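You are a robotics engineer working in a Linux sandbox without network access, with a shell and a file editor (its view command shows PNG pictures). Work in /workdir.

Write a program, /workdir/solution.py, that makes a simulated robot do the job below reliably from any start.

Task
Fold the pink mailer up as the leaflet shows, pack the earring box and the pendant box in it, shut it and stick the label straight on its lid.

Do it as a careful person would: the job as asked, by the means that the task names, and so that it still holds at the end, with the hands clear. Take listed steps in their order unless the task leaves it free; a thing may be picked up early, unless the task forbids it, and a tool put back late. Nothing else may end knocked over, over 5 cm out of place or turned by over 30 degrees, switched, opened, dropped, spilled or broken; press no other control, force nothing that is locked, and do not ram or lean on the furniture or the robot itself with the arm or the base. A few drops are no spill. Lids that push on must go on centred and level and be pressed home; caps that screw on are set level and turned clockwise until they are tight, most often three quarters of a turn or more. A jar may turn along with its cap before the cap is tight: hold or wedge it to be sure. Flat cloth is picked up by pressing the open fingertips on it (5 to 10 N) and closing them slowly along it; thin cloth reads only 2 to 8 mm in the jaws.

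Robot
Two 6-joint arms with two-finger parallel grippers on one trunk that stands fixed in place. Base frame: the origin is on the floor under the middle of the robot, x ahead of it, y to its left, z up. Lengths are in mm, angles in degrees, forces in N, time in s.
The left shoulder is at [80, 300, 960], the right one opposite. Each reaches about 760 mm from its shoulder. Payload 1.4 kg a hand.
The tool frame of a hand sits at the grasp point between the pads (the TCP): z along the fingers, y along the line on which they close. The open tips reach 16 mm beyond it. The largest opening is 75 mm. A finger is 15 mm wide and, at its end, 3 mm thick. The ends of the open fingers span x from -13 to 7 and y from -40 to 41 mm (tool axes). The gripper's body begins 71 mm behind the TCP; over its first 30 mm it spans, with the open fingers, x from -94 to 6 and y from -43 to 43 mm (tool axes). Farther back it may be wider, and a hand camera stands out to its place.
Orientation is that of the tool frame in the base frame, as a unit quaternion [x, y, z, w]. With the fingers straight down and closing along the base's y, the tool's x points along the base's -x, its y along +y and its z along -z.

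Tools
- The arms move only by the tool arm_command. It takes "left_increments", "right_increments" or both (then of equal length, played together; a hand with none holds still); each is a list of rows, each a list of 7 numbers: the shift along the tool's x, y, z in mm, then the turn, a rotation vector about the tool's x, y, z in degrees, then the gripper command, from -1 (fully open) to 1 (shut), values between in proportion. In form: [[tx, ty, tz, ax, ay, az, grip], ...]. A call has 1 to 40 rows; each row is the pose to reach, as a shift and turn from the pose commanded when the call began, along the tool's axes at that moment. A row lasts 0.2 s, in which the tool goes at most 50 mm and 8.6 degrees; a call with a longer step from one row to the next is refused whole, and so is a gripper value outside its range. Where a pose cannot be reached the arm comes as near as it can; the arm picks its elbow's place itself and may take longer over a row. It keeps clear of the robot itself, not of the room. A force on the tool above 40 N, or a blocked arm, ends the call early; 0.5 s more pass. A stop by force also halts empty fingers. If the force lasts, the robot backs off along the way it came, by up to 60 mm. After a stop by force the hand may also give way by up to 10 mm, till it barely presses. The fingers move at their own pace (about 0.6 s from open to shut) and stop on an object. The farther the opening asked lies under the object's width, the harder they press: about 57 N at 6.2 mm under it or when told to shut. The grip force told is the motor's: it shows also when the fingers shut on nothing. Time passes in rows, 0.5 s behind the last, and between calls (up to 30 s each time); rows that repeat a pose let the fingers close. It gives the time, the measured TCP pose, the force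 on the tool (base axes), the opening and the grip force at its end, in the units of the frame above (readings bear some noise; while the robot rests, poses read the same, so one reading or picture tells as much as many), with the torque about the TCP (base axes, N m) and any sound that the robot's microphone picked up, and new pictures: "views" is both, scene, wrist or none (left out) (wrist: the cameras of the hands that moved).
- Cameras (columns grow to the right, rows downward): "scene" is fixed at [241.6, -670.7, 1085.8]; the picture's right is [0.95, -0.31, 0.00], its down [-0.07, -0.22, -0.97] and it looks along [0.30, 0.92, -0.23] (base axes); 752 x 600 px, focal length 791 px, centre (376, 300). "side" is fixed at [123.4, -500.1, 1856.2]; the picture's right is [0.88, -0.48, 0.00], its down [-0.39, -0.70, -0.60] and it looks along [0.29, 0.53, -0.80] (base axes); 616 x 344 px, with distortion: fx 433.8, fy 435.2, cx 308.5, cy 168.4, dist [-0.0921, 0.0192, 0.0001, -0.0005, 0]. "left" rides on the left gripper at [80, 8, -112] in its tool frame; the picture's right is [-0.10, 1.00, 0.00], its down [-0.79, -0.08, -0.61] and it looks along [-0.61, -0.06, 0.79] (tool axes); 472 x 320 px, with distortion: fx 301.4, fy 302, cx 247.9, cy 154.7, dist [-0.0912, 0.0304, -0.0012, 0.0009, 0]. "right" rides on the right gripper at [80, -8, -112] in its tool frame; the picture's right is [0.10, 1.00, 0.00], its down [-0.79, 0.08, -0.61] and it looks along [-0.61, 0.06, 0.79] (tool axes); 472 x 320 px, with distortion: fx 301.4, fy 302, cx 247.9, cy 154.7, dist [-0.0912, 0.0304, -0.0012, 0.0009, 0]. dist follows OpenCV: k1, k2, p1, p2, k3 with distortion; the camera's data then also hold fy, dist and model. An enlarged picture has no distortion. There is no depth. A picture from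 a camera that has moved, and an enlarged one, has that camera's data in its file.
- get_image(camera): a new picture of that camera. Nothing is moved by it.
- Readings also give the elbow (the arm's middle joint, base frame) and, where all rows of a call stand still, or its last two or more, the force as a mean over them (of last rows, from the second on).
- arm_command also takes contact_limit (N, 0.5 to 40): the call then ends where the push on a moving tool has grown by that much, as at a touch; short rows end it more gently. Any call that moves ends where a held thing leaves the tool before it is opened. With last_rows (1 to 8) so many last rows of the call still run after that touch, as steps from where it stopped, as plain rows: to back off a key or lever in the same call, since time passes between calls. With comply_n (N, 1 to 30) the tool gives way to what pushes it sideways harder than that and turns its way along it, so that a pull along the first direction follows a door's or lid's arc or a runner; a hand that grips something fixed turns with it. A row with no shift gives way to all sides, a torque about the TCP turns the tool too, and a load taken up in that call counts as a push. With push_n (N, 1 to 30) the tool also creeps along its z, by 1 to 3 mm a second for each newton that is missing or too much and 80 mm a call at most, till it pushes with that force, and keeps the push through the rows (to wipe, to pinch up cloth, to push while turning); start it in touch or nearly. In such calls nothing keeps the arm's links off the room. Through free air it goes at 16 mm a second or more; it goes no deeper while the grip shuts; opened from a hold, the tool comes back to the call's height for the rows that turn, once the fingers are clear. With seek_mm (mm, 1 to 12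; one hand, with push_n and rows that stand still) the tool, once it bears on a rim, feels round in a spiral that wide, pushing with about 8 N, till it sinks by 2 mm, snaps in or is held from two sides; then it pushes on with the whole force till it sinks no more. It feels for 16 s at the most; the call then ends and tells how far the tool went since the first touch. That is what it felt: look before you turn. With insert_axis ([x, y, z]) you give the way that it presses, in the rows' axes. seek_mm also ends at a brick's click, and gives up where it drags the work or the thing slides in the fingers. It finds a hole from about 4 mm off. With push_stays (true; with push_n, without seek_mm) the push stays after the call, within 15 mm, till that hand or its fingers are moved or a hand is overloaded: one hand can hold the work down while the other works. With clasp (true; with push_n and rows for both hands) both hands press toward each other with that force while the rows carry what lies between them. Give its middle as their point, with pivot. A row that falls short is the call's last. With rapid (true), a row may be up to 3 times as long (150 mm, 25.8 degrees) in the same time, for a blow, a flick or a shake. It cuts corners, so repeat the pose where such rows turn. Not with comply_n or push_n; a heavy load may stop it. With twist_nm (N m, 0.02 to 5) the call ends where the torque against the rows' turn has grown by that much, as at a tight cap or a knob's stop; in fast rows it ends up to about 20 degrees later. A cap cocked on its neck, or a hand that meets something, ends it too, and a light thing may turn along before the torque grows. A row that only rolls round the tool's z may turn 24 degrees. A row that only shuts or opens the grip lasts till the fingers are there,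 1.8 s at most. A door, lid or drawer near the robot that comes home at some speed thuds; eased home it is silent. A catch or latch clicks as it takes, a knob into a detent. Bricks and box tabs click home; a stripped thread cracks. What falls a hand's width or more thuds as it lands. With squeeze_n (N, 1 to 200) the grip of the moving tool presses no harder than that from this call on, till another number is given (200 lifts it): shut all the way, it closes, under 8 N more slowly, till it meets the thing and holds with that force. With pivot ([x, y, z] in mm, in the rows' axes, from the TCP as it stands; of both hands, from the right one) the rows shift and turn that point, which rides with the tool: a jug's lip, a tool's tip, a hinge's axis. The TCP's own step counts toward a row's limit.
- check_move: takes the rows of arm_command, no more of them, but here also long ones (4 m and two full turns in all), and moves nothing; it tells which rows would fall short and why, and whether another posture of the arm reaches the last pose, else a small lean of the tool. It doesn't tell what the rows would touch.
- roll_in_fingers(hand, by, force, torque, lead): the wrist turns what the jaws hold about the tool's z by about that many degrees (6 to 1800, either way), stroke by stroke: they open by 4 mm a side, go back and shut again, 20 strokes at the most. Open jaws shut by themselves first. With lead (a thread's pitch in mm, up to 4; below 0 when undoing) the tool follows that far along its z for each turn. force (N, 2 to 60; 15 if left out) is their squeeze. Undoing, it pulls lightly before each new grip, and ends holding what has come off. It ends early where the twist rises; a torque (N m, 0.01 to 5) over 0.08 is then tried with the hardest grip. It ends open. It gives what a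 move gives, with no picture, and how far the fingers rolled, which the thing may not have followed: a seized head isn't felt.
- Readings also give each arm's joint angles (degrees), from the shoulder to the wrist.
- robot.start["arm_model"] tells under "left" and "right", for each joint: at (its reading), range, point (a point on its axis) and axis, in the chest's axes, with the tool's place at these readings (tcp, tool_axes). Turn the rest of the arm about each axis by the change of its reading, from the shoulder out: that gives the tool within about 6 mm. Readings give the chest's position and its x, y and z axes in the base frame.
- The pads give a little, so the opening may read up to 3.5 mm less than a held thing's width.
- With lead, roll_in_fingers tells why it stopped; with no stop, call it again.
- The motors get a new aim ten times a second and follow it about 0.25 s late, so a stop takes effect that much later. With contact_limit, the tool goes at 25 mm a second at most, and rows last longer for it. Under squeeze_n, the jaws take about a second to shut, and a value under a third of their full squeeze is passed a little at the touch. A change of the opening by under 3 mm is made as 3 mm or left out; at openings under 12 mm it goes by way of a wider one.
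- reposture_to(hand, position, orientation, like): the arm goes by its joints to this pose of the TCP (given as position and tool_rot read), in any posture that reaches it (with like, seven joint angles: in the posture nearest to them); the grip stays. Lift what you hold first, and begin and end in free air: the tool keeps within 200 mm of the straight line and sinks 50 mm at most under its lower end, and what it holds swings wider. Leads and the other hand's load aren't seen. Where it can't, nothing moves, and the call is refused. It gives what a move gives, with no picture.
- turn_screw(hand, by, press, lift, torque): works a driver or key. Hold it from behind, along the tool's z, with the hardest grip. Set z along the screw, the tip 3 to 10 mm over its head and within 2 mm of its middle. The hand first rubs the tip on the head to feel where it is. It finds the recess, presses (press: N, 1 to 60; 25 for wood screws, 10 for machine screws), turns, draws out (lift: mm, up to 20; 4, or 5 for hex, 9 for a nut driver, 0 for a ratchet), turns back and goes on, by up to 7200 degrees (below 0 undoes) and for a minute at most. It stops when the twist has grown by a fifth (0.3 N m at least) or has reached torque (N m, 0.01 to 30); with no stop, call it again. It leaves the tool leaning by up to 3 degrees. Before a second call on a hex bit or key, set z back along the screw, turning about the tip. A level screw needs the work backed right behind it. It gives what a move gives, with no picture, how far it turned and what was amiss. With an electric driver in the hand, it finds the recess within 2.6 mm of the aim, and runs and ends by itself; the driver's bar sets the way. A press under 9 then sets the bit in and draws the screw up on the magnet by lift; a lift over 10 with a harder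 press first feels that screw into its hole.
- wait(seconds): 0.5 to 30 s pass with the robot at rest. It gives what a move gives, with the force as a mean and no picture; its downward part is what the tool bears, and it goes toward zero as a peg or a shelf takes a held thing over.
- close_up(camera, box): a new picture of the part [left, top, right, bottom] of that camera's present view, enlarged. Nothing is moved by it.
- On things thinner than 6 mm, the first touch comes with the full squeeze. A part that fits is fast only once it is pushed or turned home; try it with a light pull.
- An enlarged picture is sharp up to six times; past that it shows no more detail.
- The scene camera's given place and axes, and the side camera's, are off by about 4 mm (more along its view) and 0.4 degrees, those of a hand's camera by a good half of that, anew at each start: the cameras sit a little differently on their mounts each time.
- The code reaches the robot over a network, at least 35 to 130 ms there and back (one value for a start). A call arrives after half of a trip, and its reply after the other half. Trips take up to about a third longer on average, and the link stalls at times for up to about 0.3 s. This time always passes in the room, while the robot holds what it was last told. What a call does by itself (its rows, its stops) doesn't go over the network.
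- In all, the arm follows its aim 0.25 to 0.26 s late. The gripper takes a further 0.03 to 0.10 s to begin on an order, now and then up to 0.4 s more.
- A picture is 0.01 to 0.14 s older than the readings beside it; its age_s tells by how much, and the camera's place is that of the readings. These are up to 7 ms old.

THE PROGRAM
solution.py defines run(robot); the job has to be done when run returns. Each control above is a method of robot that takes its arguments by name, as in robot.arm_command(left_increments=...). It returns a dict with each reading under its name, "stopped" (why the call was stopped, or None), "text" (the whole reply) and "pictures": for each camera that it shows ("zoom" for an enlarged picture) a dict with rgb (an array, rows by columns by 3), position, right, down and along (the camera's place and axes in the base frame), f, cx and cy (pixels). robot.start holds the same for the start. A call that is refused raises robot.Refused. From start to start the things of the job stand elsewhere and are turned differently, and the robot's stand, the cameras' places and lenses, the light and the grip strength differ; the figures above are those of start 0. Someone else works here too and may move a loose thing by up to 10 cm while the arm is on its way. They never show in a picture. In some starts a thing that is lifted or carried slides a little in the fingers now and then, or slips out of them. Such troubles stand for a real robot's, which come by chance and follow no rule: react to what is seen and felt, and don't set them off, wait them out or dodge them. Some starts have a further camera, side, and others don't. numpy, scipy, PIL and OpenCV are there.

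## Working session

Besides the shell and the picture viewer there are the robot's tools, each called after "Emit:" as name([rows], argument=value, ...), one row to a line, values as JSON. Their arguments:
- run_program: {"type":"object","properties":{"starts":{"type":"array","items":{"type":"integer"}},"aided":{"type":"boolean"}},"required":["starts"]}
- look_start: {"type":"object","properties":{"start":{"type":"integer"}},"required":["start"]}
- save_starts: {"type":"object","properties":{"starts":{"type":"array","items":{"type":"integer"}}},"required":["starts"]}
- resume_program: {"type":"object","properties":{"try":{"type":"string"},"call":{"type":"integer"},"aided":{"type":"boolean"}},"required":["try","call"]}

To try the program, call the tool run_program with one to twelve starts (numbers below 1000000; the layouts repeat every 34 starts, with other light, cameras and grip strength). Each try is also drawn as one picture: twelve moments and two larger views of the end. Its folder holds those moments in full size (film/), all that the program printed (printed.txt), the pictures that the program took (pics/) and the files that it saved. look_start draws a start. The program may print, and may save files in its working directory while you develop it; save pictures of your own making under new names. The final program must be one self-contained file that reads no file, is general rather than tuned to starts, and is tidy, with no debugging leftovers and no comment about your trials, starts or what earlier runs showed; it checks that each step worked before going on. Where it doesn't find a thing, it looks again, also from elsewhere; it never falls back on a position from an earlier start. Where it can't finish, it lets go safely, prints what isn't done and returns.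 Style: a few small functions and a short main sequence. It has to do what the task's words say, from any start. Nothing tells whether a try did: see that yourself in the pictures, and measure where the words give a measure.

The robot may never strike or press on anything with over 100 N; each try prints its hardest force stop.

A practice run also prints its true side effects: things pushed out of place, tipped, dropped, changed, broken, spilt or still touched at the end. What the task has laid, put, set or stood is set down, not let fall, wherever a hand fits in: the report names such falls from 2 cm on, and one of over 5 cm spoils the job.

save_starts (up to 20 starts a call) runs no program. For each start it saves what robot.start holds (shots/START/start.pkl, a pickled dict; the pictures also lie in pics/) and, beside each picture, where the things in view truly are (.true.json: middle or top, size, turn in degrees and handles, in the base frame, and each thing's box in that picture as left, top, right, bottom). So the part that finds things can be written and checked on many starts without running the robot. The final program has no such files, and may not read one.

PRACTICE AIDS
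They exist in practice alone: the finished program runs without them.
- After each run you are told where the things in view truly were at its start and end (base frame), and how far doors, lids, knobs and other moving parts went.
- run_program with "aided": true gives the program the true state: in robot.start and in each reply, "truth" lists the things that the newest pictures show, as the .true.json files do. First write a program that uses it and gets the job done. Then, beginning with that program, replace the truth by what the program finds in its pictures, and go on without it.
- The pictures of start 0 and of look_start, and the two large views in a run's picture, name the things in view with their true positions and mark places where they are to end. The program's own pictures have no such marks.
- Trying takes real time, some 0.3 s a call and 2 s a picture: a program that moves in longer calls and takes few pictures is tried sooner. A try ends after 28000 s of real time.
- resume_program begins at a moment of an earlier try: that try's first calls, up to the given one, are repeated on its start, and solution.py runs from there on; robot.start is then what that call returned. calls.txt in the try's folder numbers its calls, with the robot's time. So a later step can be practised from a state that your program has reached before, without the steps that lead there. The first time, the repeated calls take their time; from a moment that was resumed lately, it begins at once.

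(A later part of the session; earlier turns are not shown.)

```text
truly, parts that move: pink mailer right inner wall turns from 90 (shut) to 0 (open) degrees: -0 at the start, -0 to 104.7 on the way, 89.9 at the end; pink mailer right wall top turns from 90 (shut) to 0 (open) degrees: -0 at the start, -0.1 to 103.2 on the way, 89.3 at the end; pink mailer right outer wall turns from 90 (shut) to 0 (open) degrees: -0 at the start, -1.4 to 90.4 on the way, 89.5 at the end; pink mailer right back ear turns from 90 (shut) to 0 (open) degrees: 0 at the start, -1.3 to 172 on the way, 89.5 at the end; pink mailer right front ear turns from 90 (shut) to 0 (open) degrees: -0 at the start, -77.2 to 172.1 on the way, 89.4 at the end; pink mailer right lid wing turns from 90 (shut) to 0 (open) degrees: 0 at the start, 0 to 172.1 on the way, 90.7 at the end; pink mailer left outer wall turns from 90 (shut) to 0 (open) degrees: -0 at the start, -0.4 to 90.4 on the way, 89.5 at the end; pink mailer left wall top turns from 90 (shut) to 0 (open) degrees: -0 at the start, -0 to 102.7 on the way, 89.2 at the end
The mailer is folded, packed, shut and labelled.

start 352: the program ran to its end; ended at 936 s after 367 calls; force stops 0; side effects: none; picture: runs/135_start352/film.png
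truly, at the start (base frame, mm): pink mailer middle [510.0, -37.0, 741.0], turned 47.0 degrees; earring box middle [449.0, 307.0, 749.0], turned 57.0 degrees; pink mailer inside top [507.0, -34.0, 742.0], turned 47.0 degrees; pendant box middle [620.0, 282.0, 749.0], turned -176.0 degrees; label middle [596.0, -252.0, 802.0], turned -85.0 degrees; pink mailer left inner wall middle [394.0, -163.0, 741.0], turned to -0.0 degrees (shut 90.0, open 0.0); pink mailer left back ear middle [385.0, -58.0, 741.0], turned to 0.0 degrees (shut 90.0, open 0.0); pink mailer left wall top middle [415.0, -141.0, 741.0], turned to -0.0 degrees (shut 90.0, open 0.0); pink mailer left lid wing middle [329.0, 3.0, 741.0], turned to 0.0 degrees (shut 90.0, open 0.0); pink mailer left outer wall middle [436.0, -118.0, 741.0], turned to -0.0 degrees (shut 90.0, open 0.0); pink mailer left front ear middle [500.0, -164.0, 741.0], turned to -0.0 degrees (shut 90.0, open 0.0); pink mailer back wall middle [452.0, 18.0, 741.0], turned to -0.0 degrees (shut 90.0, open 0.0); pink mailer lid middle [394.0, 71.0, 741.0], turned to -0.0 degrees (shut 90.0, open 0.0); pen finial middle [425.0, 500.0, 747.0], turned -90.0 degrees; brass spacer bead middle [435.0, 430.0, 744.0], turned -90.0 degrees; pink mailer tuck flap middle [338.0, 122.0, 741.0], turned to -0.0 degrees (shut 90.0, open 0.0)
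truly, at the end (base frame, mm): pink mailer middle [419.0, -9.0, 741.0], turned -84.0 degrees; earring box middle [415.0, 28.0, 751.0], turned 98.0 degrees; pink mailer inside top [423.0, -8.0, 742.0], turned -84.0 degrees; label middle [423.0, -31.0, 798.0], turned -83.0 degrees; pink mailer left wall top middle [410.0, 70.0, 799.0], turned to 89.7 degrees (shut 90.0, open 0.0); pink mailer right wall top middle [428.0, -87.0, 799.0], turned to 89.5 degrees (shut 90.0, open 0.0); pink mailer right front ear middle [399.0, -90.0, 769.0], turned to 89.4 degrees (shut 90.0, open 0.0); pink mailer left front ear middle [381.0, 66.0, 769.0], turned to 89.4 degrees (shut 90.0, open 0.0); pink mailer left outer wall middle [410.0, 72.0, 770.0], turned to 89.5 degrees (shut 90.0, open 0.0); pink mailer left inner wall middle [411.0, 67.0, 771.0], turned to 89.6 degrees (shut 90.0, open 0.0); pink mailer left lid wing middle [411.0, 63.0, 775.0], turned to 90.4 degrees (shut 90.0, open 0.0); daisy clay bead middle [435.0, 370.0, 748.0], turned -90.0 degrees; pink mailer right outer wall middle [428.0, -89.0, 770.0], turned to 89.5 degrees (shut 90.0, open 0.0); pink mailer right lid wing middle [427.0, -81.0, 775.0], turned to 89.0 degrees (shut 90.0, open 0.0); pink mailer right inner wall middle [427.0, -84.0, 771.0], turned to 89.8 degrees (shut 90.0, open 0.0); pink mailer left back ear middle [438.0, 73.0, 768.0], turned to 89.5 degrees (shut 90.0, open 0.0)
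truly, parts that move: pink mailer left inner wall turns from 90 (shut) to 0 (open) degrees: -0 at the start, -0 to 104.3 on the way, 89.6 at the end; pink mailer left back ear turns from 90 (shut) to 0 (open) degrees: 0 at the start, -1.7 to 172 on the way, 89.5 at the end; pink mailer left wall top turns from 90 (shut) to 0 (open) degrees: -0 at the start, -0 to 103 on the way, 89.7 at the end; pink mailer left lid wing turns from 90 (shut) to 0 (open) degrees: 0 at the start, 0 to 172.1 on the way, 90.4 at the end; pink mailer left outer wall turns from 90 (shut) to 0 (open) degrees: -0 at the start, -0.6 to 90.4 on the way, 89.5 at the end; pink mailer left front ear turns from 90 (shut) to 0 (open) degrees: -0 at the start, -76.8 to 172.1 on the way, 89.4 at the end; pink mailer back wall turns from 90 (shut) to 0 (open) degrees: -0 at the start, -1.3 to 92.1 on the way, 90.9 at the end; pink mailer lid turns from 90 (shut) to 0 (open) degrees: -0 at the start, -36.7 to 91.4 on the way, 91.4 at the end
The mailer is folded, packed, shut and labelled.

start 353: the program ran to its end; ended at 931 s after 369 calls; force stops 0; side effects: none; picture: runs/135_start353/film.png
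truly, at the start (base frame, mm): pink mailer middle [394.0, -25.0, 741.0], turned -111.0 degrees; earring box middle [460.0, 312.0, 749.0], turned 126.0 degrees; pink mailer inside top [397.0, -27.0, 742.0], turned -111.0 degrees; pendant box middle [605.0, 249.0, 749.0], turned -171.0 degrees; label middle [367.0, -281.0, 802.0], turned -91.0 degrees; pink mailer right front ear middle [284.0, -91.0, 741.0], turned to -0.0 degrees (shut 90.0, open 0.0); pink mailer front wall middle [319.0, 3.0, 741.0], turned to 0.0 degrees (shut 90.0, open 0.0); pink mailer right outer wall middle [354.0, -128.0, 741.0], turned to -0.0 degrees (shut 90.0, open 0.0); pink mailer right wall top middle [343.0, -157.0, 741.0], turned to -0.0 degrees (shut 90.0, open 0.0); pink mailer left front ear middle [357.0, 97.0, 741.0], turned to -0.0 degrees (shut 90.0, open 0.0); pink mailer right inner wall middle [332.0, -186.0, 741.0], turned to -0.0 degrees (shut 90.0, open 0.0); daisy clay bead middle [385.0, 370.0, 748.0], turned -90.0 degrees; pink mailer left inner wall middle [456.0, 135.0, 741.0], turned to -0.0 degrees (shut 90.0, open 0.0); pink mailer left wall top middle [445.0, 107.0, 741.0], turned to -0.0 degrees (shut 90.0, open 0.0); pink mailer left outer wall middle [433.0, 77.0, 741.0], turned to -0.0 degrees (shut 90.0, open 0.0); pink mailer right back ear middle [431.0, -147.0, 741.0], turned to 0.0 degrees (shut 90.0, open 0.0)
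truly, at the end (base frame, mm): pink mailer middle [403.0, 53.0, 741.0], turned -83.0 degrees; earring box middle [397.0, 92.0, 751.0], turned -174.0 degrees; pink mailer inside top [407.0, 53.0, 742.0], turned -83.0 degrees; pendant box middle [402.0, 25.0, 751.0], turned -86.0 degrees; label middle [405.0, 28.0, 798.0], turned -84.0 degrees; label stand middle [369.0, -281.0, 771.0], turned -91.0 degrees; daisy clay bead middle [385.0, 370.0, 748.0], turned -90.0 degrees; pink mailer left wall top middle [394.0, 131.0, 799.0], turned to 88.5 degrees (shut 90.0, open 0.0); pink mailer right wall top middle [412.0, -25.0, 799.0], turned to 89.9 degrees (shut 90.0, open 0.0); pink mailer right front ear middle [383.0, -29.0, 769.0], turned to 89.4 degrees (shut 90.0, open 0.0); brass spacer bead middle [385.0, 430.0, 744.0], turned -90.0 degrees; pink mailer left front ear middle [365.0, 128.0, 769.0], turned to 89.4 degrees (shut 90.0, open 0.0); white clay bead middle [455.0, 370.0, 745.0], turned -90.0 degrees; pink mailer left outer wall middle [394.0, 133.0, 770.0], turned to 89.5 degrees (shut 90.0, open 0.0); pink mailer left inner wall middle [394.0, 128.0, 771.0], turned to 90.7 degrees (shut 90.0, open 0.0); pink mailer left lid wing middle [395.0, 125.0, 775.0], turned to 90.7 degrees (shut 90.0, open 0.0)
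truly, parts that move: pink mailer right front ear turns from 90 (shut) to 0 (open) degrees: -0 at the start, -77.1 to 172.1 on the way, 89.4 at the end; pink mailer front wall turns from 90 (shut) to 0 (open) degrees: 0 at the start, 0 to 163.4 on the way, 89.4 at the end; pink mailer right outer wall turns from 90 (shut) to 0 (open) degrees: -0 at the start, -0.9 to 90.4 on the way, 89.5 at the end; pink mailer right wall top turns from 90 (shut) to 0 (open) degrees: -0 at the start, -0 to 103.3 on the way, 89.9 at the end; pink mailer left front ear turns from 90 (shut) to 0 (open) degrees: -0 at the start, -77.1 to 172.1 on the way, 89.4 at the end; pink mailer right inner wall turns from 90 (shut) to 0 (open) degrees: -0 at the start, -0 to 103.8 on the way, 89.4 at the end; pink mailer left inner wall turns from 90 (shut) to 0 (open) degrees: -0 at the start, -0 to 103.7 on the way, 90.7 at the end; pink mailer left wall top turns from 90 (shut) to 0 (open) degrees: -0 at the start, -0 to 102.9 on the way, 88.5 at the end
The mailer is folded, packed, shut and labelled.

start 354: the program ran to its end; ended at 1310 s after 468 calls; force stops 0; side effects: none; picture: runs/135_start354/film.png
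truly, at the start (base frame, mm): pink mailer middle [488.0, -34.0, 741.0], turned -51.0 degrees; earring box middle [376.0, 245.0, 749.0], turned 154.0 degrees; pink mailer inside top [491.0, -32.0, 742.0], turned -51.0 degrees; pendant box middle [479.0, 231.0, 749.0], turned 94.0 degrees; label middle [584.0, -318.0, 802.0], turned -128.0 degrees; pink mailer left inner wall middle [379.0, 99.0, 741.0], turned to -0.0 degrees (shut 90.0, open 0.0); pink mailer left front ear middle [364.0, -6.0, 741.0], turned to -0.0 degrees (shut 90.0, open 0.0); pink mailer left wall top middle [398.0, 75.0, 741.0], turned to -0.0 degrees (shut 90.0, open 0.0); pink mailer front wall middle [427.0, -85.0, 741.0], turned to 0.0 degrees (shut 90.0, open 0.0); pink mailer left outer wall middle [418.0, 51.0, 741.0], turned to -0.0 degrees (shut 90.0, open 0.0); pink mailer left back ear middle [485.0, 93.0, 741.0], turned to 0.0 degrees (shut 90.0, open 0.0); daisy clay bead middle [435.0, 320.0, 748.0], turned -90.0 degrees; pink mailer right front ear middle [492.0, -162.0, 741.0], turned to -0.0 degrees (shut 90.0, open 0.0); pink mailer left lid wing middle [552.0, 140.0, 741.0], turned to 0.0 degrees (shut 90.0, open 0.0); white clay bead middle [505.0, 320.0, 745.0], turned -90.0 degrees; brass spacer bead middle [435.0, 380.0, 744.0], turned -90.0 degrees
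truly, at the end (base frame, mm): pink mailer middle [407.0, 6.0, 741.0], turned -93.0 degrees; earring box middle [409.0, 43.0, 751.0], turned -92.0 degrees; pink mailer inside top [411.0, 6.0, 742.0], turned -93.0 degrees; pendant box middle [409.0, -22.0, 751.0], turned 86.0 degrees; label middle [409.0, -15.0, 798.0], turned -93.0 degrees; daisy clay bead middle [435.0, 320.0, 748.0], turned -90.0 degrees; pink mailer right wall top middle [402.0, -72.0, 799.0], turned to 89.9 degrees (shut 90.0, open 0.0); pink mailer left wall top middle [411.0, 85.0, 799.0], turned to 87.6 degrees (shut 90.0, open 0.0); pink mailer right front ear middle [373.0, -71.0, 769.0], turned to 89.4 degrees (shut 90.0, open 0.0); pink mailer left front ear middle [382.0, 86.0, 769.0], turned to 89.4 degrees (shut 90.0, open 0.0); pink mailer right outer wall middle [402.0, -75.0, 770.0], turned to 89.5 degrees (shut 90.0, open 0.0); pink mailer right inner wall middle [402.0, -70.0, 771.0], turned to 89.4 degrees (shut 90.0, open 0.0); pink mailer right lid wing middle [403.0, -66.0, 775.0], turned to 90.7 degrees (shut 90.0, open 0.0); pink mailer left outer wall middle [411.0, 87.0, 770.0], turned to 89.5 degrees (shut 90.0, open 0.0); pink mailer left inner wall middle [411.0, 82.0, 771.0], turned to 91.7 degrees (shut 90.0, open 0.0); pink mailer left lid wing middle [410.0, 78.0, 775.0], turned to 90.9 degrees (shut 90.0, open 0.0)
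truly, parts that move: pink mailer left inner wall turns from 90 (shut) to 0 (open) degrees: -0 at the start, -0 to 104.3 on the way, 91.7 at the end; pink mailer left front ear turns from 90 (shut) to 0 (open) degrees: -0 at the start, -78.8 to 172.1 on the way, 89.4 at the end; pink mailer left wall top turns from 90 (shut) to 0 (open) degrees: -0 at the start, -0 to 102.1 on the way, 87.6 at the end; pink mailer front wall turns from 90 (shut) to 0 (open) degrees: 0 at the start, 0 to 164 on the way, 89.3 at the end; pink mailer left outer wall turns from 90 (shut) to 0 (open) degrees: -0 at the start, -0.1 to 90.4 on the way, 89.5 at the end; pink mailer left back ear turns from 90 (shut) to 0 (open) degrees: 0 at the start, -0.7 to 172 on the way, 89.5 at the end; pink mailer right front ear turns from 90 (shut) to 0 (open) degrees: -0 at the start, -78.8 to 172.1 on the way, 89.4 at the end; pink mailer left lid wing turns from 90 (shut) to 0 (open) degrees: 0 at the start, 0 to 172 on the way, 90.9 at the end
crease a back ear: the ear slipped off the fingertip
crease a back ear: the ear slipped off the fingertip
crease a back ear: the ear slipped off the fingertip
crease a back ear: the ear slipped off the fingertip
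crease a back ear: the ear slipped off the fingertip
crease a back ear: the ear slipped off the fingertip
The mailer is folded, packed, shut and labelled.

start 355: the program ran to its end; ended at 937 s after 367 calls; force stops 0; side effects: none; picture: runs/135_start355/film.png
truly, at the start (base frame, mm): pink mailer middle [452.0, 169.0, 741.0], turned -106.0 degrees; earring box middle [316.0, 375.0, 749.0], turned 5.0 degrees; pink mailer inside top [456.0, 168.0, 742.0], turned -106.0 degrees; pendant box middle [411.0, 347.0, 750.0], turned 61.0 degrees; label middle [505.0, -232.0, 802.0], turned -98.0 degrees; pink mailer front wall middle [376.0, 190.0, 741.0], turned to 0.0 degrees (shut 90.0, open 0.0); pink mailer left front ear middle [404.0, 286.0, 741.0], turned to -0.0 degrees (shut 90.0, open 0.0); pink mailer right front ear middle [350.0, 93.0, 741.0], turned to 0.0 degrees (shut 90.0, open 0.0); pink mailer right inner wall middle [406.0, 3.0, 741.0], turned to 0.0 degrees (shut 90.0, open 0.0); pink mailer right wall top middle [415.0, 32.0, 741.0], turned to 0.0 degrees (shut 90.0, open 0.0); pink mailer right outer wall middle [423.0, 63.0, 741.0], turned to -0.0 degrees (shut 90.0, open 0.0); pink mailer left outer wall middle [482.0, 275.0, 741.0], turned to -0.0 degrees (shut 90.0, open 0.0); daisy clay bead middle [385.0, 420.0, 748.0], turned -90.0 degrees; pink mailer left wall top middle [490.0, 305.0, 741.0], turned to 0.0 degrees (shut 90.0, open 0.0); pink mailer left inner wall middle [498.0, 334.0, 741.0], turned to 0.0 degrees (shut 90.0, open 0.0); white clay bead middle [455.0, 420.0, 745.0], turned -90.0 degrees
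truly, at the end (base frame, mm): pink mailer middle [389.0, 19.0, 741.0], turned -94.0 degrees; earring box middle [387.0, 56.0, 751.0], turned -95.0 degrees; pink mailer inside top [393.0, 18.0, 742.0], turned -94.0 degrees; pendant box middle [390.0, -7.0, 751.0], turned 86.0 degrees; label middle [389.0, -7.0, 798.0], turned -94.0 degrees; pink mailer right wall top middle [384.0, -60.0, 799.0], turned to 88.1 degrees (shut 90.0, open 0.0); pink mailer left wall top middle [394.0, 97.0, 799.0], turned to 88.8 degrees (shut 90.0, open 0.0); pink mailer left front ear middle [365.0, 99.0, 769.0], turned to 89.4 degrees (shut 90.0, open 0.0); pink mailer right front ear middle [355.0, -58.0, 769.0], turned to 89.4 degrees (shut 90.0, open 0.0); pink mailer right outer wall middle [383.0, -62.0, 770.0], turned to 89.5 degrees (shut 90.0, open 0.0); pink mailer right inner wall middle [384.0, -57.0, 771.0], turned to 91.1 degrees (shut 90.0, open 0.0); pink mailer right lid wing middle [384.0, -53.0, 775.0], turned to 90.7 degrees (shut 90.0, open 0.0); black clay slug middle [385.0, -370.0, 747.0], turned -90.0 degrees; pink mailer left outer wall middle [394.0, 99.0, 770.0], turned to 89.5 degrees (shut 90.0, open 0.0); pink mailer left lid wing middle [394.0, 91.0, 775.0], turned to 89.0 degrees (shut 90.0, open 0.0); pink mailer left inner wall middle [394.0, 94.0, 771.0], turned to 90.4 degrees (shut 90.0, open 0.0)
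truly, parts that move: pink mailer front wall turns from 90 (shut) to 0 (open) degrees: 0 at the start, 0 to 163.4 on the way, 89.3 at the end; pink mailer left front ear turns from 90 (shut) to 0 (open) degrees: -0 at the start, -77 to 172.1 on the way, 89.4 at the end; pink mailer right front ear turns from 90 (shut) to 0 (open) degrees: 0 at the start, -77 to 172.1 on the way, 89.4 at the end; pink mailer right inner wall turns from 90 (shut) to 0 (open) degrees: 0 at the start, 0 to 103.9 on the way, 91.1 at the end; pink mailer right wall top turns from 90 (shut) to 0 (open) degrees: 0 at the start, 0 to 103.2 on the way, 88.1 at the end; pink mailer right outer wall turns from 90 (shut) to 0 (open) degrees: -0 at the start, -1.5 to 90.4 on the way, 89.5 at the end; pink mailer left outer wall turns from 90 (shut) to 0 (open) degrees: -0 at the start, -0 to 90.4 on the way, 89.5 at the end; pink mailer left wall top turns from 90 (shut) to 0 (open) degrees: 0 at the start, 0 to 100.4 on the way, 88.8 at the end
The mailer is folded, packed, shut and labelled.

start 356: the program ran to its end; ended at 1171 s after 456 calls; force stops 0; side effects: none; picture: runs/135_start356/film.png
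truly, at the start (base frame, mm): pink mailer middle [325.0, -59.0, 741.0], turned -91.0 degrees; earring box middle [264.0, 232.0, 749.0], turned -43.0 degrees; pink mailer inside top [329.0, -59.0, 742.0], turned -91.0 degrees; pendant box middle [484.0, 196.0, 749.0], turned -83.0 degrees; label middle [462.0, -241.0, 802.0], turned -122.0 degrees; pink mailer left inner wall middle [328.0, 113.0, 741.0], turned to -0.0 degrees (shut 90.0, open 0.0); pink mailer left wall top middle [327.0, 82.0, 741.0], turned to -0.0 degrees (shut 90.0, open 0.0); pink mailer left outer wall middle [327.0, 51.0, 741.0], turned to -0.0 degrees (shut 90.0, open 0.0); pink mailer left front ear middle [248.0, 43.0, 741.0], turned to -0.0 degrees (shut 90.0, open 0.0); pink mailer left back ear middle [405.0, 40.0, 741.0], turned to 0.0 degrees (shut 90.0, open 0.0); pink mailer right outer wall middle [324.0, -169.0, 741.0], turned to -0.0 degrees (shut 90.0, open 0.0); pink mailer right wall top middle [323.0, -200.0, 741.0], turned to -0.0 degrees (shut 90.0, open 0.0); pink mailer right front ear middle [246.0, -158.0, 741.0], turned to -0.0 degrees (shut 90.0, open 0.0); pink mailer right inner wall middle [323.0, -231.0, 741.0], turned to -0.0 degrees (shut 90.0, open 0.0); pink mailer front wall middle [246.0, -58.0, 741.0], turned to 0.0 degrees (shut 90.0, open 0.0); pink mailer left lid wing middle [487.0, 33.0, 741.0], turned to 0.0 degrees (shut 90.0, open 0.0)
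truly, at the end (base frame, mm): pink mailer middle [405.0, 41.0, 741.0], turned -101.0 degrees; earring box middle [412.0, 75.0, 751.0], turned 78.0 degrees; pink mailer inside top [409.0, 40.0, 742.0], turned -101.0 degrees; pendant box middle [397.0, 11.0, 751.0], turned -104.0 degrees; label middle [403.0, 17.0, 799.0], turned -101.0 degrees; daisy clay bead middle [335.0, 370.0, 748.0], turned -90.0 degrees; white clay bead middle [405.0, 370.0, 745.0], turned -90.0 degrees; label stand middle [463.0, -242.0, 771.0], turned -122.0 degrees; pink mailer right wall top middle [390.0, -36.0, 799.0], turned to 88.6 degrees (shut 90.0, open 0.0); pink mailer left wall top middle [420.0, 119.0, 799.0], turned to 87.6 degrees (shut 90.0, open 0.0); pink mailer left front ear middle [391.0, 124.0, 769.0], turned to 89.4 degrees (shut 90.0, open 0.0); pink mailer right outer wall middle [390.0, -38.0, 770.0], turned to 89.5 degrees (shut 90.0, open 0.0); pink mailer right front ear middle [362.0, -31.0, 769.0], turned to 89.4 degrees (shut 90.0, open 0.0); pink mailer right inner wall middle [391.0, -33.0, 771.0], turned to 90.7 degrees (shut 90.0, open 0.0); pink mailer right lid wing middle [391.0, -30.0, 775.0], turned to 90.8 degrees (shut 90.0, open 0.0); pink mailer right back ear middle [418.0, -41.0, 768.0], turned to 89.5 degrees (shut 90.0, open 0.0)
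truly, parts that move: pink mailer left inner wall turns from 90 (shut) to 0 (open) degrees: -0 at the start, -0 to 104 on the way, 91.7 at the end; pink mailer left wall top turns from 90 (shut) to 0 (open) degrees: -0 at the start, -0 to 102.8 on the way, 87.6 at the end; pink mailer left outer wall turns from 90 (shut) to 0 (open) degrees: -0 at the start, -0.1 to 90.4 on the way, 89.5 at the end; pink mailer left front ear turns from 90 (shut) to 0 (open) degrees: -0 at the start, -79 to 172.1 on the way, 89.4 at the end; pink mailer left back ear turns from 90 (shut) to 0 (open) degrees: 0 at the start, -2.3 to 172 on the way, 89.5 at the end; pink mailer right outer wall turns from 90 (shut) to 0 (open) degrees: -0 at the start, -0.6 to 90.4 on the way, 89.5 at the end; pink mailer right wall top turns from 90 (shut) to 0 (open) degrees: -0 at the start, -0 to 103.4 on the way, 88.6 at the end; pink mailer right front ear turns from 90 (shut) to 0 (open) degrees: -0 at the start, -79 to 172.1 on the way, 89.4 at the end
put the earring box aside: the left fingers stand 54.2 mm apart
crease the other back ear: the pictures do not show it done
The mailer is folded, packed, shut and labelled.

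start 357: the program ran to its end; ended at 1110 s after 426 calls; force stops 0; side effects: none; picture: runs/135_start357/film.png
truly, at the start (base frame, mm): pink mailer middle [463.0, -6.0, 741.0], turned -114.0 degrees; earring box middle [377.0, 197.0, 749.0], turned 133.0 degrees; pink mailer inside top [467.0, -8.0, 742.0], turned -114.0 degrees; pendant box middle [655.0, 124.0, 749.0], turned 138.0 degrees; label middle [551.0, -367.0, 802.0], turned -62.0 degrees; pink mailer right inner wall middle [392.0, -163.0, 741.0], turned to -0.0 degrees (shut 90.0, open 0.0); pink mailer right wall top middle [405.0, -135.0, 741.0], turned to -0.0 degrees (shut 90.0, open 0.0); pink mailer right outer wall middle [418.0, -107.0, 741.0], turned to -0.0 degrees (shut 90.0, open 0.0); pink mailer right front ear middle [350.0, -66.0, 741.0], turned to -0.0 degrees (shut 90.0, open 0.0); pink mailer right back ear middle [493.0, -130.0, 741.0], turned to 0.0 degrees (shut 90.0, open 0.0); pink mailer front wall middle [391.0, 27.0, 741.0], turned to 0.0 degrees (shut 90.0, open 0.0); pink mailer left front ear middle [434.0, 118.0, 741.0], turned to -0.0 degrees (shut 90.0, open 0.0); pink mailer right lid wing middle [570.0, -158.0, 741.0], turned to 0.0 degrees (shut 90.0, open 0.0); pink mailer back wall middle [536.0, -39.0, 741.0], turned to -0.0 degrees (shut 90.0, open 0.0); daisy clay bead middle [435.0, 270.0, 748.0], turned -90.0 degrees; pink mailer left outer wall middle [509.0, 94.0, 741.0], turned to -0.0 degrees (shut 90.0, open 0.0)
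truly, at the end (base frame, mm): pink mailer middle [445.0, -3.0, 741.0], turned -77.0 degrees; earring box middle [439.0, 33.0, 751.0], turned -168.0 degrees; pink mailer inside top [448.0, -2.0, 742.0], turned -77.0 degrees; pendant box middle [453.0, -30.0, 751.0], turned 101.0 degrees; label middle [451.0, -23.0, 798.0], turned -77.0 degrees; daisy clay bead middle [435.0, 270.0, 748.0], turned -90.0 degrees; brass spacer bead middle [435.0, 330.0, 744.0], turned -90.0 degrees; pink mailer left wall top middle [427.0, 74.0, 799.0], turned to 88.0 degrees (shut 90.0, open 0.0); white clay bead middle [505.0, 270.0, 745.0], turned -90.0 degrees; pink mailer left outer wall middle [426.0, 76.0, 770.0], turned to 89.5 degrees (shut 90.0, open 0.0); pink mailer right wall top middle [463.0, -79.0, 799.0], turned to 88.6 degrees (shut 90.0, open 0.0); pink mailer right front ear middle [434.0, -86.0, 769.0], turned to 89.4 degrees (shut 90.0, open 0.0); pink mailer left front ear middle [398.0, 67.0, 769.0], turned to 89.4 degrees (shut 90.0, open 0.0); pink mailer left inner wall middle [427.0, 71.0, 771.0], turned to 91.3 degrees (shut 90.0, open 0.0); pink mailer left lid wing middle [428.0, 68.0, 775.0], turned to 90.7 degrees (shut 90.0, open 0.0); pink mailer left back ear middle [454.0, 80.0, 768.0], turned to 89.5 degrees (shut 90.0, open 0.0)
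truly, parts that move: pink mailer right inner wall turns from 90 (shut) to 0 (open) degrees: -0 at the start, -0 to 104.1 on the way, 90.7 at the end; pink mailer right wall top turns from 90 (shut) to 0 (open) degrees: -0 at the start, -0 to 100.9 on the way, 88.6 at the end; pink mailer right outer wall turns from 90 (shut) to 0 (open) degrees: -0 at the start, -0 to 90.4 on the way, 89.5 at the end; pink mailer right front ear turns from 90 (shut) to 0 (open) degrees: -0 at the start, -31.4 to 172.1 on the way, 89.4 at the end; pink mailer right back ear turns from 90 (shut) to 0 (open) degrees: 0 at the start, 0 to 172 on the way, 89.5 at the end; pink mailer front wall turns from 90 (shut) to 0 (open) degrees: 0 at the start, 0 to 151.2 on the way, 89.3 at the end; pink mailer left front ear turns from 90 (shut) to 0 (open) degrees: -0 at the start, -31.4 to 172.1 on the way, 89.4 at the end; pink mailer right lid wing turns from 90 (shut) to 0 (open) degrees: 0 at the start, 0 to 172.1 on the way, 89 at the end
crease a back ear: the ear slipped off the fingertip
stand the front wall up: the flap did not go over
pack the pendant box: the left fingers stand 37.1 mm apart
The mailer is folded, packed, shut and labelled.

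start 358: the program ran to its end; ended at 928 s after 360 calls; force stops 0; side effects: none; picture: runs/135_start358/film.png
truly, at the start (base frame, mm): pink mailer middle [473.0, 115.0, 741.0], turned -93.0 degrees; earring box middle [376.0, 347.0, 749.0], turned -171.0 degrees; pink mailer inside top [477.0, 115.0, 742.0], turned -93.0 degrees; pendant box middle [635.0, 308.0, 749.0], turned -42.0 degrees; label middle [506.0, -230.0, 802.0], turned -72.0 degrees; pink mailer left front ear middle [400.0, 220.0, 741.0], turned to -0.0 degrees (shut 90.0, open 0.0); pink mailer right front ear middle [389.0, 19.0, 741.0], turned to -0.0 degrees (shut 90.0, open 0.0); pink mailer front wall middle [393.0, 119.0, 741.0], turned to 0.0 degrees (shut 90.0, open 0.0); pink mailer left wall top middle [480.0, 256.0, 741.0], turned to -0.0 degrees (shut 90.0, open 0.0); pink mailer left outer wall middle [478.0, 225.0, 741.0], turned to -0.0 degrees (shut 90.0, open 0.0); pink mailer left inner wall middle [482.0, 287.0, 741.0], turned to -0.0 degrees (shut 90.0, open 0.0); pink mailer right wall top middle [465.0, -26.0, 741.0], turned to -0.0 degrees (shut 90.0, open 0.0); pink mailer right inner wall middle [464.0, -56.0, 741.0], turned to -0.0 degrees (shut 90.0, open 0.0); pink mailer right outer wall middle [467.0, 5.0, 741.0], turned to -0.0 degrees (shut 90.0, open 0.0); daisy clay bead middle [435.0, 420.0, 748.0], turned -90.0 degrees; brass spacer bead middle [435.0, 480.0, 744.0], turned -90.0 degrees
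truly, at the end (base frame, mm): pink mailer middle [418.0, 22.0, 741.0], turned -99.0 degrees; earring box middle [419.0, 58.0, 751.0], turned 81.0 degrees; pendant box middle [412.0, -7.0, 751.0], turned -100.0 degrees; label middle [415.0, -2.0, 798.0], turned -99.0 degrees; pink mailer right wall top middle [405.0, -56.0, 799.0], turned to 90.4 degrees (shut 90.0, open 0.0); pink mailer left wall top middle [430.0, 100.0, 799.0], turned to 88.6 degrees (shut 90.0, open 0.0); pink mailer right outer wall middle [405.0, -58.0, 770.0], turned to 89.5 degrees (shut 90.0, open 0.0); pink mailer left front ear middle [402.0, 104.0, 769.0], turned to 89.4 degrees (shut 90.0, open 0.0); pink mailer right inner wall middle [406.0, -53.0, 771.0], turned to 88.9 degrees (shut 90.0, open 0.0); pink mailer right lid wing middle [406.0, -49.0, 775.0], turned to 91.1 degrees (shut 90.0, open 0.0); label stand middle [507.0, -230.0, 771.0], turned -72.0 degrees; pink mailer right back ear middle [433.0, -60.0, 768.0], turned to 89.5 degrees (shut 90.0, open 0.0); pink mailer left outer wall middle [431.0, 102.0, 770.0], turned to 89.5 degrees (shut 90.0, open 0.0); pink mailer left lid wing middle [429.0, 94.0, 775.0], turned to 89.0 degrees (shut 90.0, open 0.0); pink mailer left inner wall middle [430.0, 97.0, 771.0], turned to 90.7 degrees (shut 90.0, open 0.0); daisy clay bead middle [435.0, 420.0, 748.0], turned -90.0 degrees
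truly, parts that move: pink mailer left front ear turns from 90 (shut) to 0 (open) degrees: -0 at the start, -76.9 to 172.1 on the way, 89.4 at the end; pink mailer right front ear turns from 90 (shut) to 0 (open) degrees: -0 at the start, -76.9 to 172.1 on the way, 89.5 at the end; pink mailer front wall turns from 90 (shut) to 0 (open) degrees: 0 at the start, 0 to 163.4 on the way, 89.3 at the end; pink mailer left wall top turns from 90 (shut) to 0 (open) degrees: -0 at the start, -0 to 103 on the way, 88.6 at the end; pink mailer left outer wall turns from 90 (shut) to 0 (open) degrees: -0 at the start, -0.5 to 90.4 on the way, 89.5 at the end; pink mailer left inner wall turns from 90 (shut) to 0 (open) degrees: -0 at the start, -0 to 104.5 on the way, 90.7 at the end; pink mailer right wall top turns from 90 (shut) to 0 (open) degrees: -0 at the start, -0 to 103.1 on the way, 90.4 at the end; pink mailer right inner wall turns from 90 (shut) to 0 (open) degrees: -0 at the start, -0 to 105.7 on the way, 88.9 at the end
The mailer is folded, packed, shut and labelled.

start 359: the program ran to its end; ended at 991 s after 376 calls; force stops 0; side effects: none; picture: runs/135_start359/film.png
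truly, at the start (base frame, mm): pink mailer middle [355.0, -110.0, 741.0], turned -64.0 degrees; earring box middle [425.0, 213.0, 749.0], turned -21.0 degrees; pink mailer inside top [358.0, -108.0, 742.0], turned -64.0 degrees; pendant box middle [552.0, 91.0, 750.0], turned -145.0 degrees; label middle [557.0, -379.0, 802.0], turned -116.0 degrees; pink mailer right front ear middle [328.0, -235.0, 741.0], turned to -0.0 degrees (shut 90.0, open 0.0); pink mailer right outer wall middle [403.0, -209.0, 741.0], turned to -0.0 degrees (shut 90.0, open 0.0); pink mailer right wall top middle [416.0, -237.0, 741.0], turned to -0.0 degrees (shut 90.0, open 0.0); pink mailer front wall middle [283.0, -145.0, 741.0], turned to -0.0 degrees (shut 90.0, open 0.0); pink mailer right inner wall middle [430.0, -265.0, 741.0], turned to -0.0 degrees (shut 90.0, open 0.0); pen finial middle [375.0, 400.0, 747.0], turned -90.0 degrees; brass spacer bead middle [375.0, 490.0, 744.0], turned -90.0 degrees; pink mailer right back ear middle [469.0, -167.0, 741.0], turned to 0.0 degrees (shut 90.0, open 0.0); brass spacer bead middle [385.0, 330.0, 744.0], turned -90.0 degrees; pink mailer back wall middle [427.0, -75.0, 741.0], turned to -0.0 degrees (shut 90.0, open 0.0); pink mailer left front ear middle [241.0, -54.0, 741.0], turned to -0.0 degrees (shut 90.0, open 0.0)
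truly, at the end (base frame, mm): pink mailer middle [379.0, 26.0, 741.0], turned -95.0 degrees; earring box middle [380.0, 64.0, 751.0], turned 87.0 degrees; pink mailer inside top [383.0, 25.0, 742.0], turned -95.0 degrees; label middle [382.0, -1.0, 798.0], turned -95.0 degrees; daisy clay bead middle [385.0, 270.0, 748.0], turned -90.0 degrees; brass spacer bead middle [385.0, 330.0, 744.0], turned -90.0 degrees; pink mailer right wall top middle [372.0, -53.0, 799.0], turned to 88.4 degrees (shut 90.0, open 0.0); pink mailer left wall top middle [385.0, 104.0, 799.0], turned to 88.5 degrees (shut 90.0, open 0.0); pink mailer left front ear middle [356.0, 106.0, 769.0], turned to 89.4 degrees (shut 90.0, open 0.0); pen finial middle [375.0, 400.0, 747.0], turned -90.0 degrees; white clay bead middle [455.0, 270.0, 745.0], turned -90.0 degrees; pink mailer right front ear middle [343.0, -50.0, 769.0], turned to 89.4 degrees (shut 90.0, open 0.0); pink mailer right outer wall middle [372.0, -55.0, 770.0], turned to 89.5 degrees (shut 90.0, open 0.0); pink mailer left outer wall middle [385.0, 106.0, 770.0], turned to 89.5 degrees (shut 90.0, open 0.0); pink mailer right inner wall middle [372.0, -50.0, 771.0], turned to 90.9 degrees (shut 90.0, open 0.0); pink mailer right lid wing middle [373.0, -46.0, 775.0], turned to 91.2 degrees (shut 90.0, open 0.0)
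truly, parts that move: pink mailer right front ear turns from 90 (shut) to 0 (open) degrees: -0 at the start, -79.5 to 172.1 on the way, 89.4 at the end; pink mailer right outer wall turns from 90 (shut) to 0 (open) degrees: -0 at the start, -0.1 to 90.4 on the way, 89.5 at the end; pink mailer right wall top turns from 90 (shut) to 0 (open) degrees: -0 at the start, -0 to 100.2 on the way, 88.4 at the end; pink mailer front wall turns from 90 (shut) to 0 (open) degrees: -0 at the start, -0 to 164.3 on the way, 89.4 at the end; pink mailer right inner wall turns from 90 (shut) to 0 (open) degrees: -0 at the start, -0 to 102.6 on the way, 90.9 at the end; pink mailer right back ear turns from 90 (shut) to 0 (open) degrees: 0 at the start, 0 to 172 on the way, 89.5 at the end; pink mailer back wall turns from 90 (shut) to 0 (open) degrees: -0 at the start, -0.7 to 92.1 on the way, 90.9 at the end; pink mailer left front ear turns from 90 (shut) to 0 (open) degrees: -0 at the start, -79.5 to 172.1 on the way, 89.4 at the end
The mailer is folded, packed, shut and labelled.

start 360: the program ran to its end; ended at 973 s after 377 calls; force stops 0; side effects: none; picture: runs/135_start360/film.png
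truly, at the start (base frame, mm): pink mailer middle [470.0, -91.0, 741.0], turned -108.0 degrees; earring box middle [510.0, 180.0, 749.0], turned 92.0 degrees; pink mailer inside top [474.0, -92.0, 742.0], turned -108.0 degrees; pendant box middle [641.0, 80.0, 749.0], turned -117.0 degrees; label middle [522.0, -400.0, 802.0], turned -92.0 degrees; pink mailer right front ear middle [364.0, -162.0, 741.0], turned to -0.0 degrees (shut 90.0, open 0.0); pink mailer right inner wall middle [416.0, -254.0, 741.0], turned to -0.0 degrees (shut 90.0, open 0.0); pink mailer right wall top middle [425.0, -225.0, 741.0], turned to -0.0 degrees (shut 90.0, open 0.0); pink mailer right outer wall middle [435.0, -195.0, 741.0], turned to -0.0 degrees (shut 90.0, open 0.0); brass spacer bead middle [475.0, 490.0, 744.0], turned -90.0 degrees; pen finial middle [475.0, 400.0, 747.0], turned -90.0 degrees; pink mailer front wall middle [395.0, -66.0, 741.0], turned to 0.0 degrees (shut 90.0, open 0.0); pink mailer right back ear middle [512.0, -211.0, 741.0], turned to 0.0 degrees (shut 90.0, open 0.0); brass spacer bead middle [485.0, 330.0, 744.0], turned -90.0 degrees; ink refill middle [585.0, 570.0, 777.0], turned -90.0 degrees; marble pen holder middle [585.0, 430.0, 761.0], turned -90.0 degrees
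truly, at the end (base frame, mm): pink mailer middle [428.0, 13.0, 741.0], turned -103.0 degrees; earring box middle [434.0, 48.0, 751.0], turned -13.0 degrees; pink mailer inside top [432.0, 12.0, 742.0], turned -103.0 degrees; pendant box middle [417.0, -15.0, 751.0], turned -105.0 degrees; label middle [425.0, -8.0, 798.0], turned -103.0 degrees; pink mailer right wall top middle [410.0, -64.0, 799.0], turned to 88.5 degrees (shut 90.0, open 0.0); daisy clay bead middle [485.0, 270.0, 748.0], turned -90.0 degrees; pink mailer right outer wall middle [410.0, -66.0, 770.0], turned to 89.5 degrees (shut 90.0, open 0.0); pink mailer right front ear middle [382.0, -57.0, 769.0], turned to 89.4 degrees (shut 90.0, open 0.0); pink mailer left wall top middle [445.0, 90.0, 799.0], turned to 87.8 degrees (shut 90.0, open 0.0); pink mailer right inner wall middle [411.0, -61.0, 771.0], turned to 90.7 degrees (shut 90.0, open 0.0); brass spacer bead middle [485.0, 330.0, 744.0], turned -90.0 degrees; pink mailer left front ear middle [417.0, 96.0, 769.0], turned to 89.4 degrees (shut 90.0, open 0.0); pink mailer right lid wing middle [412.0, -57.0, 775.0], turned to 90.8 degrees (shut 90.0, open 0.0); pink mailer right back ear middle [438.0, -70.0, 768.0], turned to 89.5 degrees (shut 90.0, open 0.0); pink mailer left outer wall middle [446.0, 92.0, 770.0], turned to 89.5 degrees (shut 90.0, open 0.0)
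truly, parts that move: pink mailer right front ear turns from 90 (shut) to 0 (open) degrees: -0 at the start, -73.2 to 172.1 on the way, 89.4 at the end; pink mailer right inner wall turns from 90 (shut) to 0 (open) degrees: -0 at the start, -0 to 104.9 on the way, 90.7 at the end; pink mailer right wall top turns from 90 (shut) to 0 (open) degrees: -0 at the start, -0 to 101.4 on the way, 88.5 at the end; pink mailer right outer wall turns from 90 (shut) to 0 (open) degrees: -0 at the start, -0.8 to 90.3 on the way, 89.5 at the end; pink mailer front wall turns from 90 (shut) to 0 (open) degrees: 0 at the start, 0 to 163.9 on the way, 89.4 at the end; pink mailer right back ear turns from 90 (shut) to 0 (open) degrees: 0 at the start, 0 to 172 on the way, 89.5 at the end; pink mailer left front ear turns from 90 (shut) to 0 (open) degrees: -0 at the start, -73.1 to 172.1 on the way, 89.4 at the end; pink mailer left inner wall turns from 90 (shut) to 0 (open) degrees: -0 at the start, -0 to 105.4 on the way, 91.5 at the end
The mailer is folded, packed, shut and labelled.
```

```bash
cd /workdir && python ck.py 135 && ls v/a.png; cat ck.py; cat runs/135_start354/printed.txt; grep -n "TRIES" solution.py
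```

```text
v/a.png
"""python ck.py RUN : the last look into the mailer and the last look at the label, per start"""
import glob,cv2,numpy as np,sys,os
I=[]
for d in sorted(glob.glob(f'runs/{sys.argv[1]}_*')):
    F=sorted(glob.glob(d+'/pics/*.png'));N=[os.path.basename(f)[4:-4] for f in F]
    lone=[f for k,f in enumerate(F[:-1]) if N[k]=='left' and N[k+1]!='right']
    a=cv2.resize(cv2.imread(lone[-1])[:260,80:420],(235,180));b=cv2.resize(cv2.imread([f for f in F if f.endswith('right.png')][-1])[:220,185:],(235,180))
    cv2.putText(a,d.split('start')[1],(4,18),0,.6,(0,255,255),2);I.append(np.hstack([a,b]))
I+=[0*I[0]]*(-len(I)%3)
cv2.imwrite('v/a.png',np.vstack([np.hstack(I[i:i+3]) for i in range(0,len(I),3)]))
crease a back ear: the ear slipped off the fingertip
crease a back ear: the ear slipped off the fingertip
crease a back ear: the ear slipped off the fingertip
crease a back ear: the ear slipped off the fingertip
crease a back ear: the ear slipped off the fingertip
crease a back ear: the ear slipped off the fingertip
The mailer is folded, packed, shut and labelled.
1214:TRIES = 8
1488:        for attempt in range(TRIES):
```

View /workdir/v/a.png

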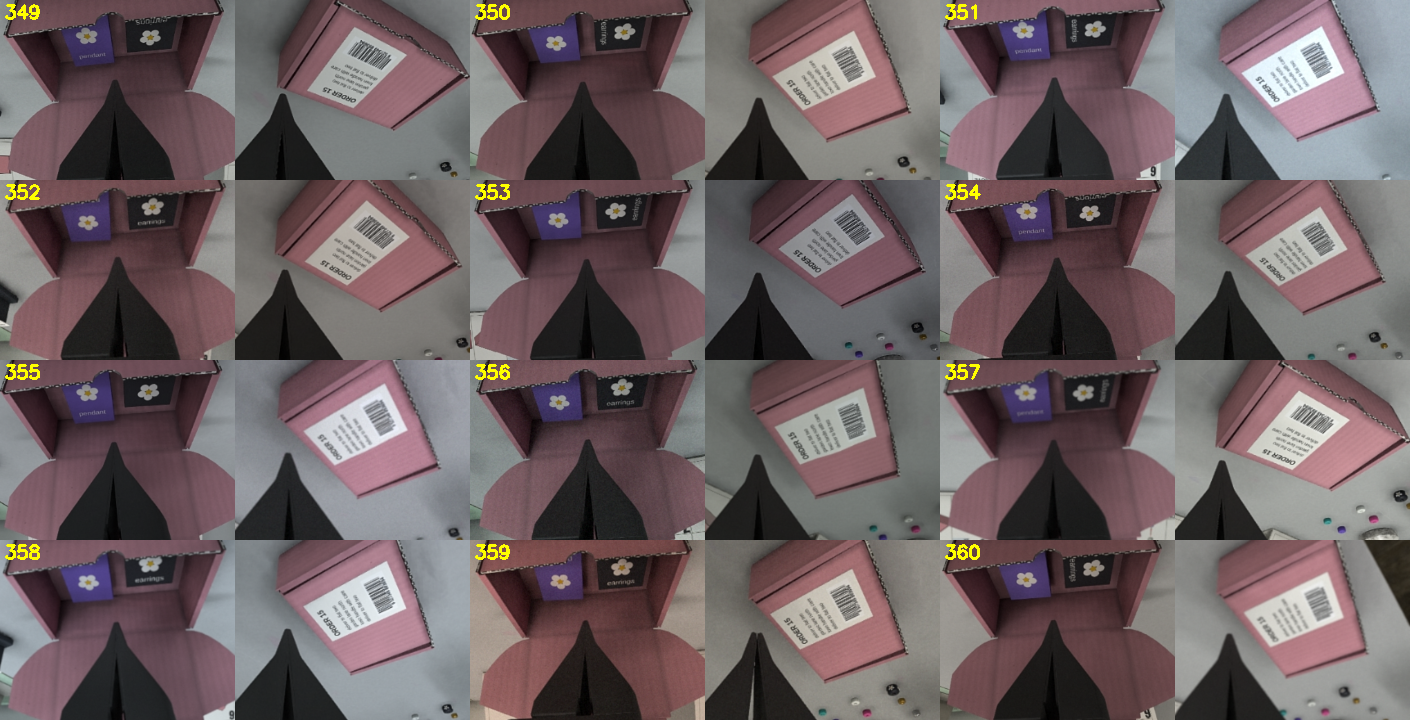

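```bash
cd /workdir && cmp solution.py final_135.py && echo "solution.py is the tested build"; cp -r src src_135; grep -nE "^(import|from) " solution.py; echo ---; grep -nEi "truth|open\(|imwrite|imread|pickle|np\.load|np\.save|debug|trial|start [0-9]|run [0-9]" solution.py; echo ---; grep -n "print(" solution.py; tail -62 solution.py
```

```text
solution.py is the tested build
2:import re
3:from contextlib import suppress
4:from copy import copy
5:from dataclasses import dataclass, field, replace
6:from functools import cached_property, partial
7:from itertools import product, takewhile
9:import cv2
10:import numpy as np
11:from scipy import ndimage, sparse
12:from scipy.optimize import least_squares
13:from scipy.sparse.csgraph import dijkstra
14:from scipy.spatial import cKDTree
15:from scipy.spatial.transform import Rotation
---
---
1495:                print(f'{name}: {mishap}')
1537:        print('The mailer is folded, packed, shut and labelled.')
1539:        print(f'Not done: {mishap}, nor the steps after that.')
        for arm in self.body.arms:
            try:
                let_go(self.body, arm, 30 * (arm.at.point[2] < TABLE + 130), 30, np.clip(arm.width + 12, 30, 75))
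                self.stand_aside(arm)
            except Mishap:
                self.body.part()

    def insist(self, name, action, *arguments):
        for attempt in range(TRIES):
            try:
                if attempt and action != self.survey:
                    self.back_off()
                    self.look()
                return action(*arguments)
            except Mishap as mishap:
                print(f'{name}: {mishap}')
        raise Mishap(name)


def first_step():
    return Step('crease a back ear', crease_back_ear, [
        (side, pitch, across, facing, heading, *hold) for hold, pitch, heading, facing, across, side
        in product(((36, 42), (104, 49)), (22, 32, 42), (25, -20, 70, -65, 110, -110, -140), (1, -1), (1, -1), (1, -1))])


def plan_steps(job):
    flat_side = -1 if job.has({('back ear', 1): 90}) else 1
    return [Step('stand the front wall up', crease_front_wall, list(product([flat_side], (38.5, 41.5), (15, 23)))),
            *[Step('fold a front ear in', fold_front_ear, [side]) for side in SIDES],
            Step('crease the other back ear', crease_other_back_ear, [(flat_side,)]),
            Step('stand the back wall up and roll a side wall',
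                 lambda *first: raise_back_wall(*first, back_slope(job.mailer), job.is_upright), SIDES[::-1]),
            Step('roll the other side wall', roll_other_wall, list(product((1, -1), (40, 28, 16))), needs=all),
            *[Step(f'pack the {box.name}', put_box_in, [side], partial(job.fetch_box, box), partial(job.is_packed, box))
              for box, side in zip(job.boxes, SIDES[::-1])],
            *[Step('fold a lid wing', fold_wing, [side]) for side in SIDES],
            Step('fold the tuck flap', bend_tuck, SIDES[::-1]),
            Step('shut the lid', shut_lid, SIDES, check=job.is_shut),
            Step('stick the label on', stick_label, job.label_grips(), job.fetch_label, job.is_labelled, in_place=True)]


def clear_table(job):
    for box in sorted(job.boxes, key=lambda box: job.best_grasp(box)[0]):
        job.insist(f'put the {box.name} aside', job.put_aside, box)
    job.room.furnish(job.boxes)
    job.insist('find the mailer', job.look)
    job.insist('crease a back ear', job.do, [first_step()])


def run(robot):
    job = Job(robot)
    try:
        job.insist('find the mailer, the boxes and the label', job.survey)
        clear_table(job)
        steps = plan_steps(job)
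        for k, step in enumerate(steps):
            job.insist(step.name, job.do, steps[k:])
        print('The mailer is folded, packed, shut and labelled.')
    except (Mishap, robot.Refused) as mishap:
        print(f'Not done: {mishap}, nor the steps after that.')
        with suppress(Mishap, robot.Refused):
            job.back_off()
```

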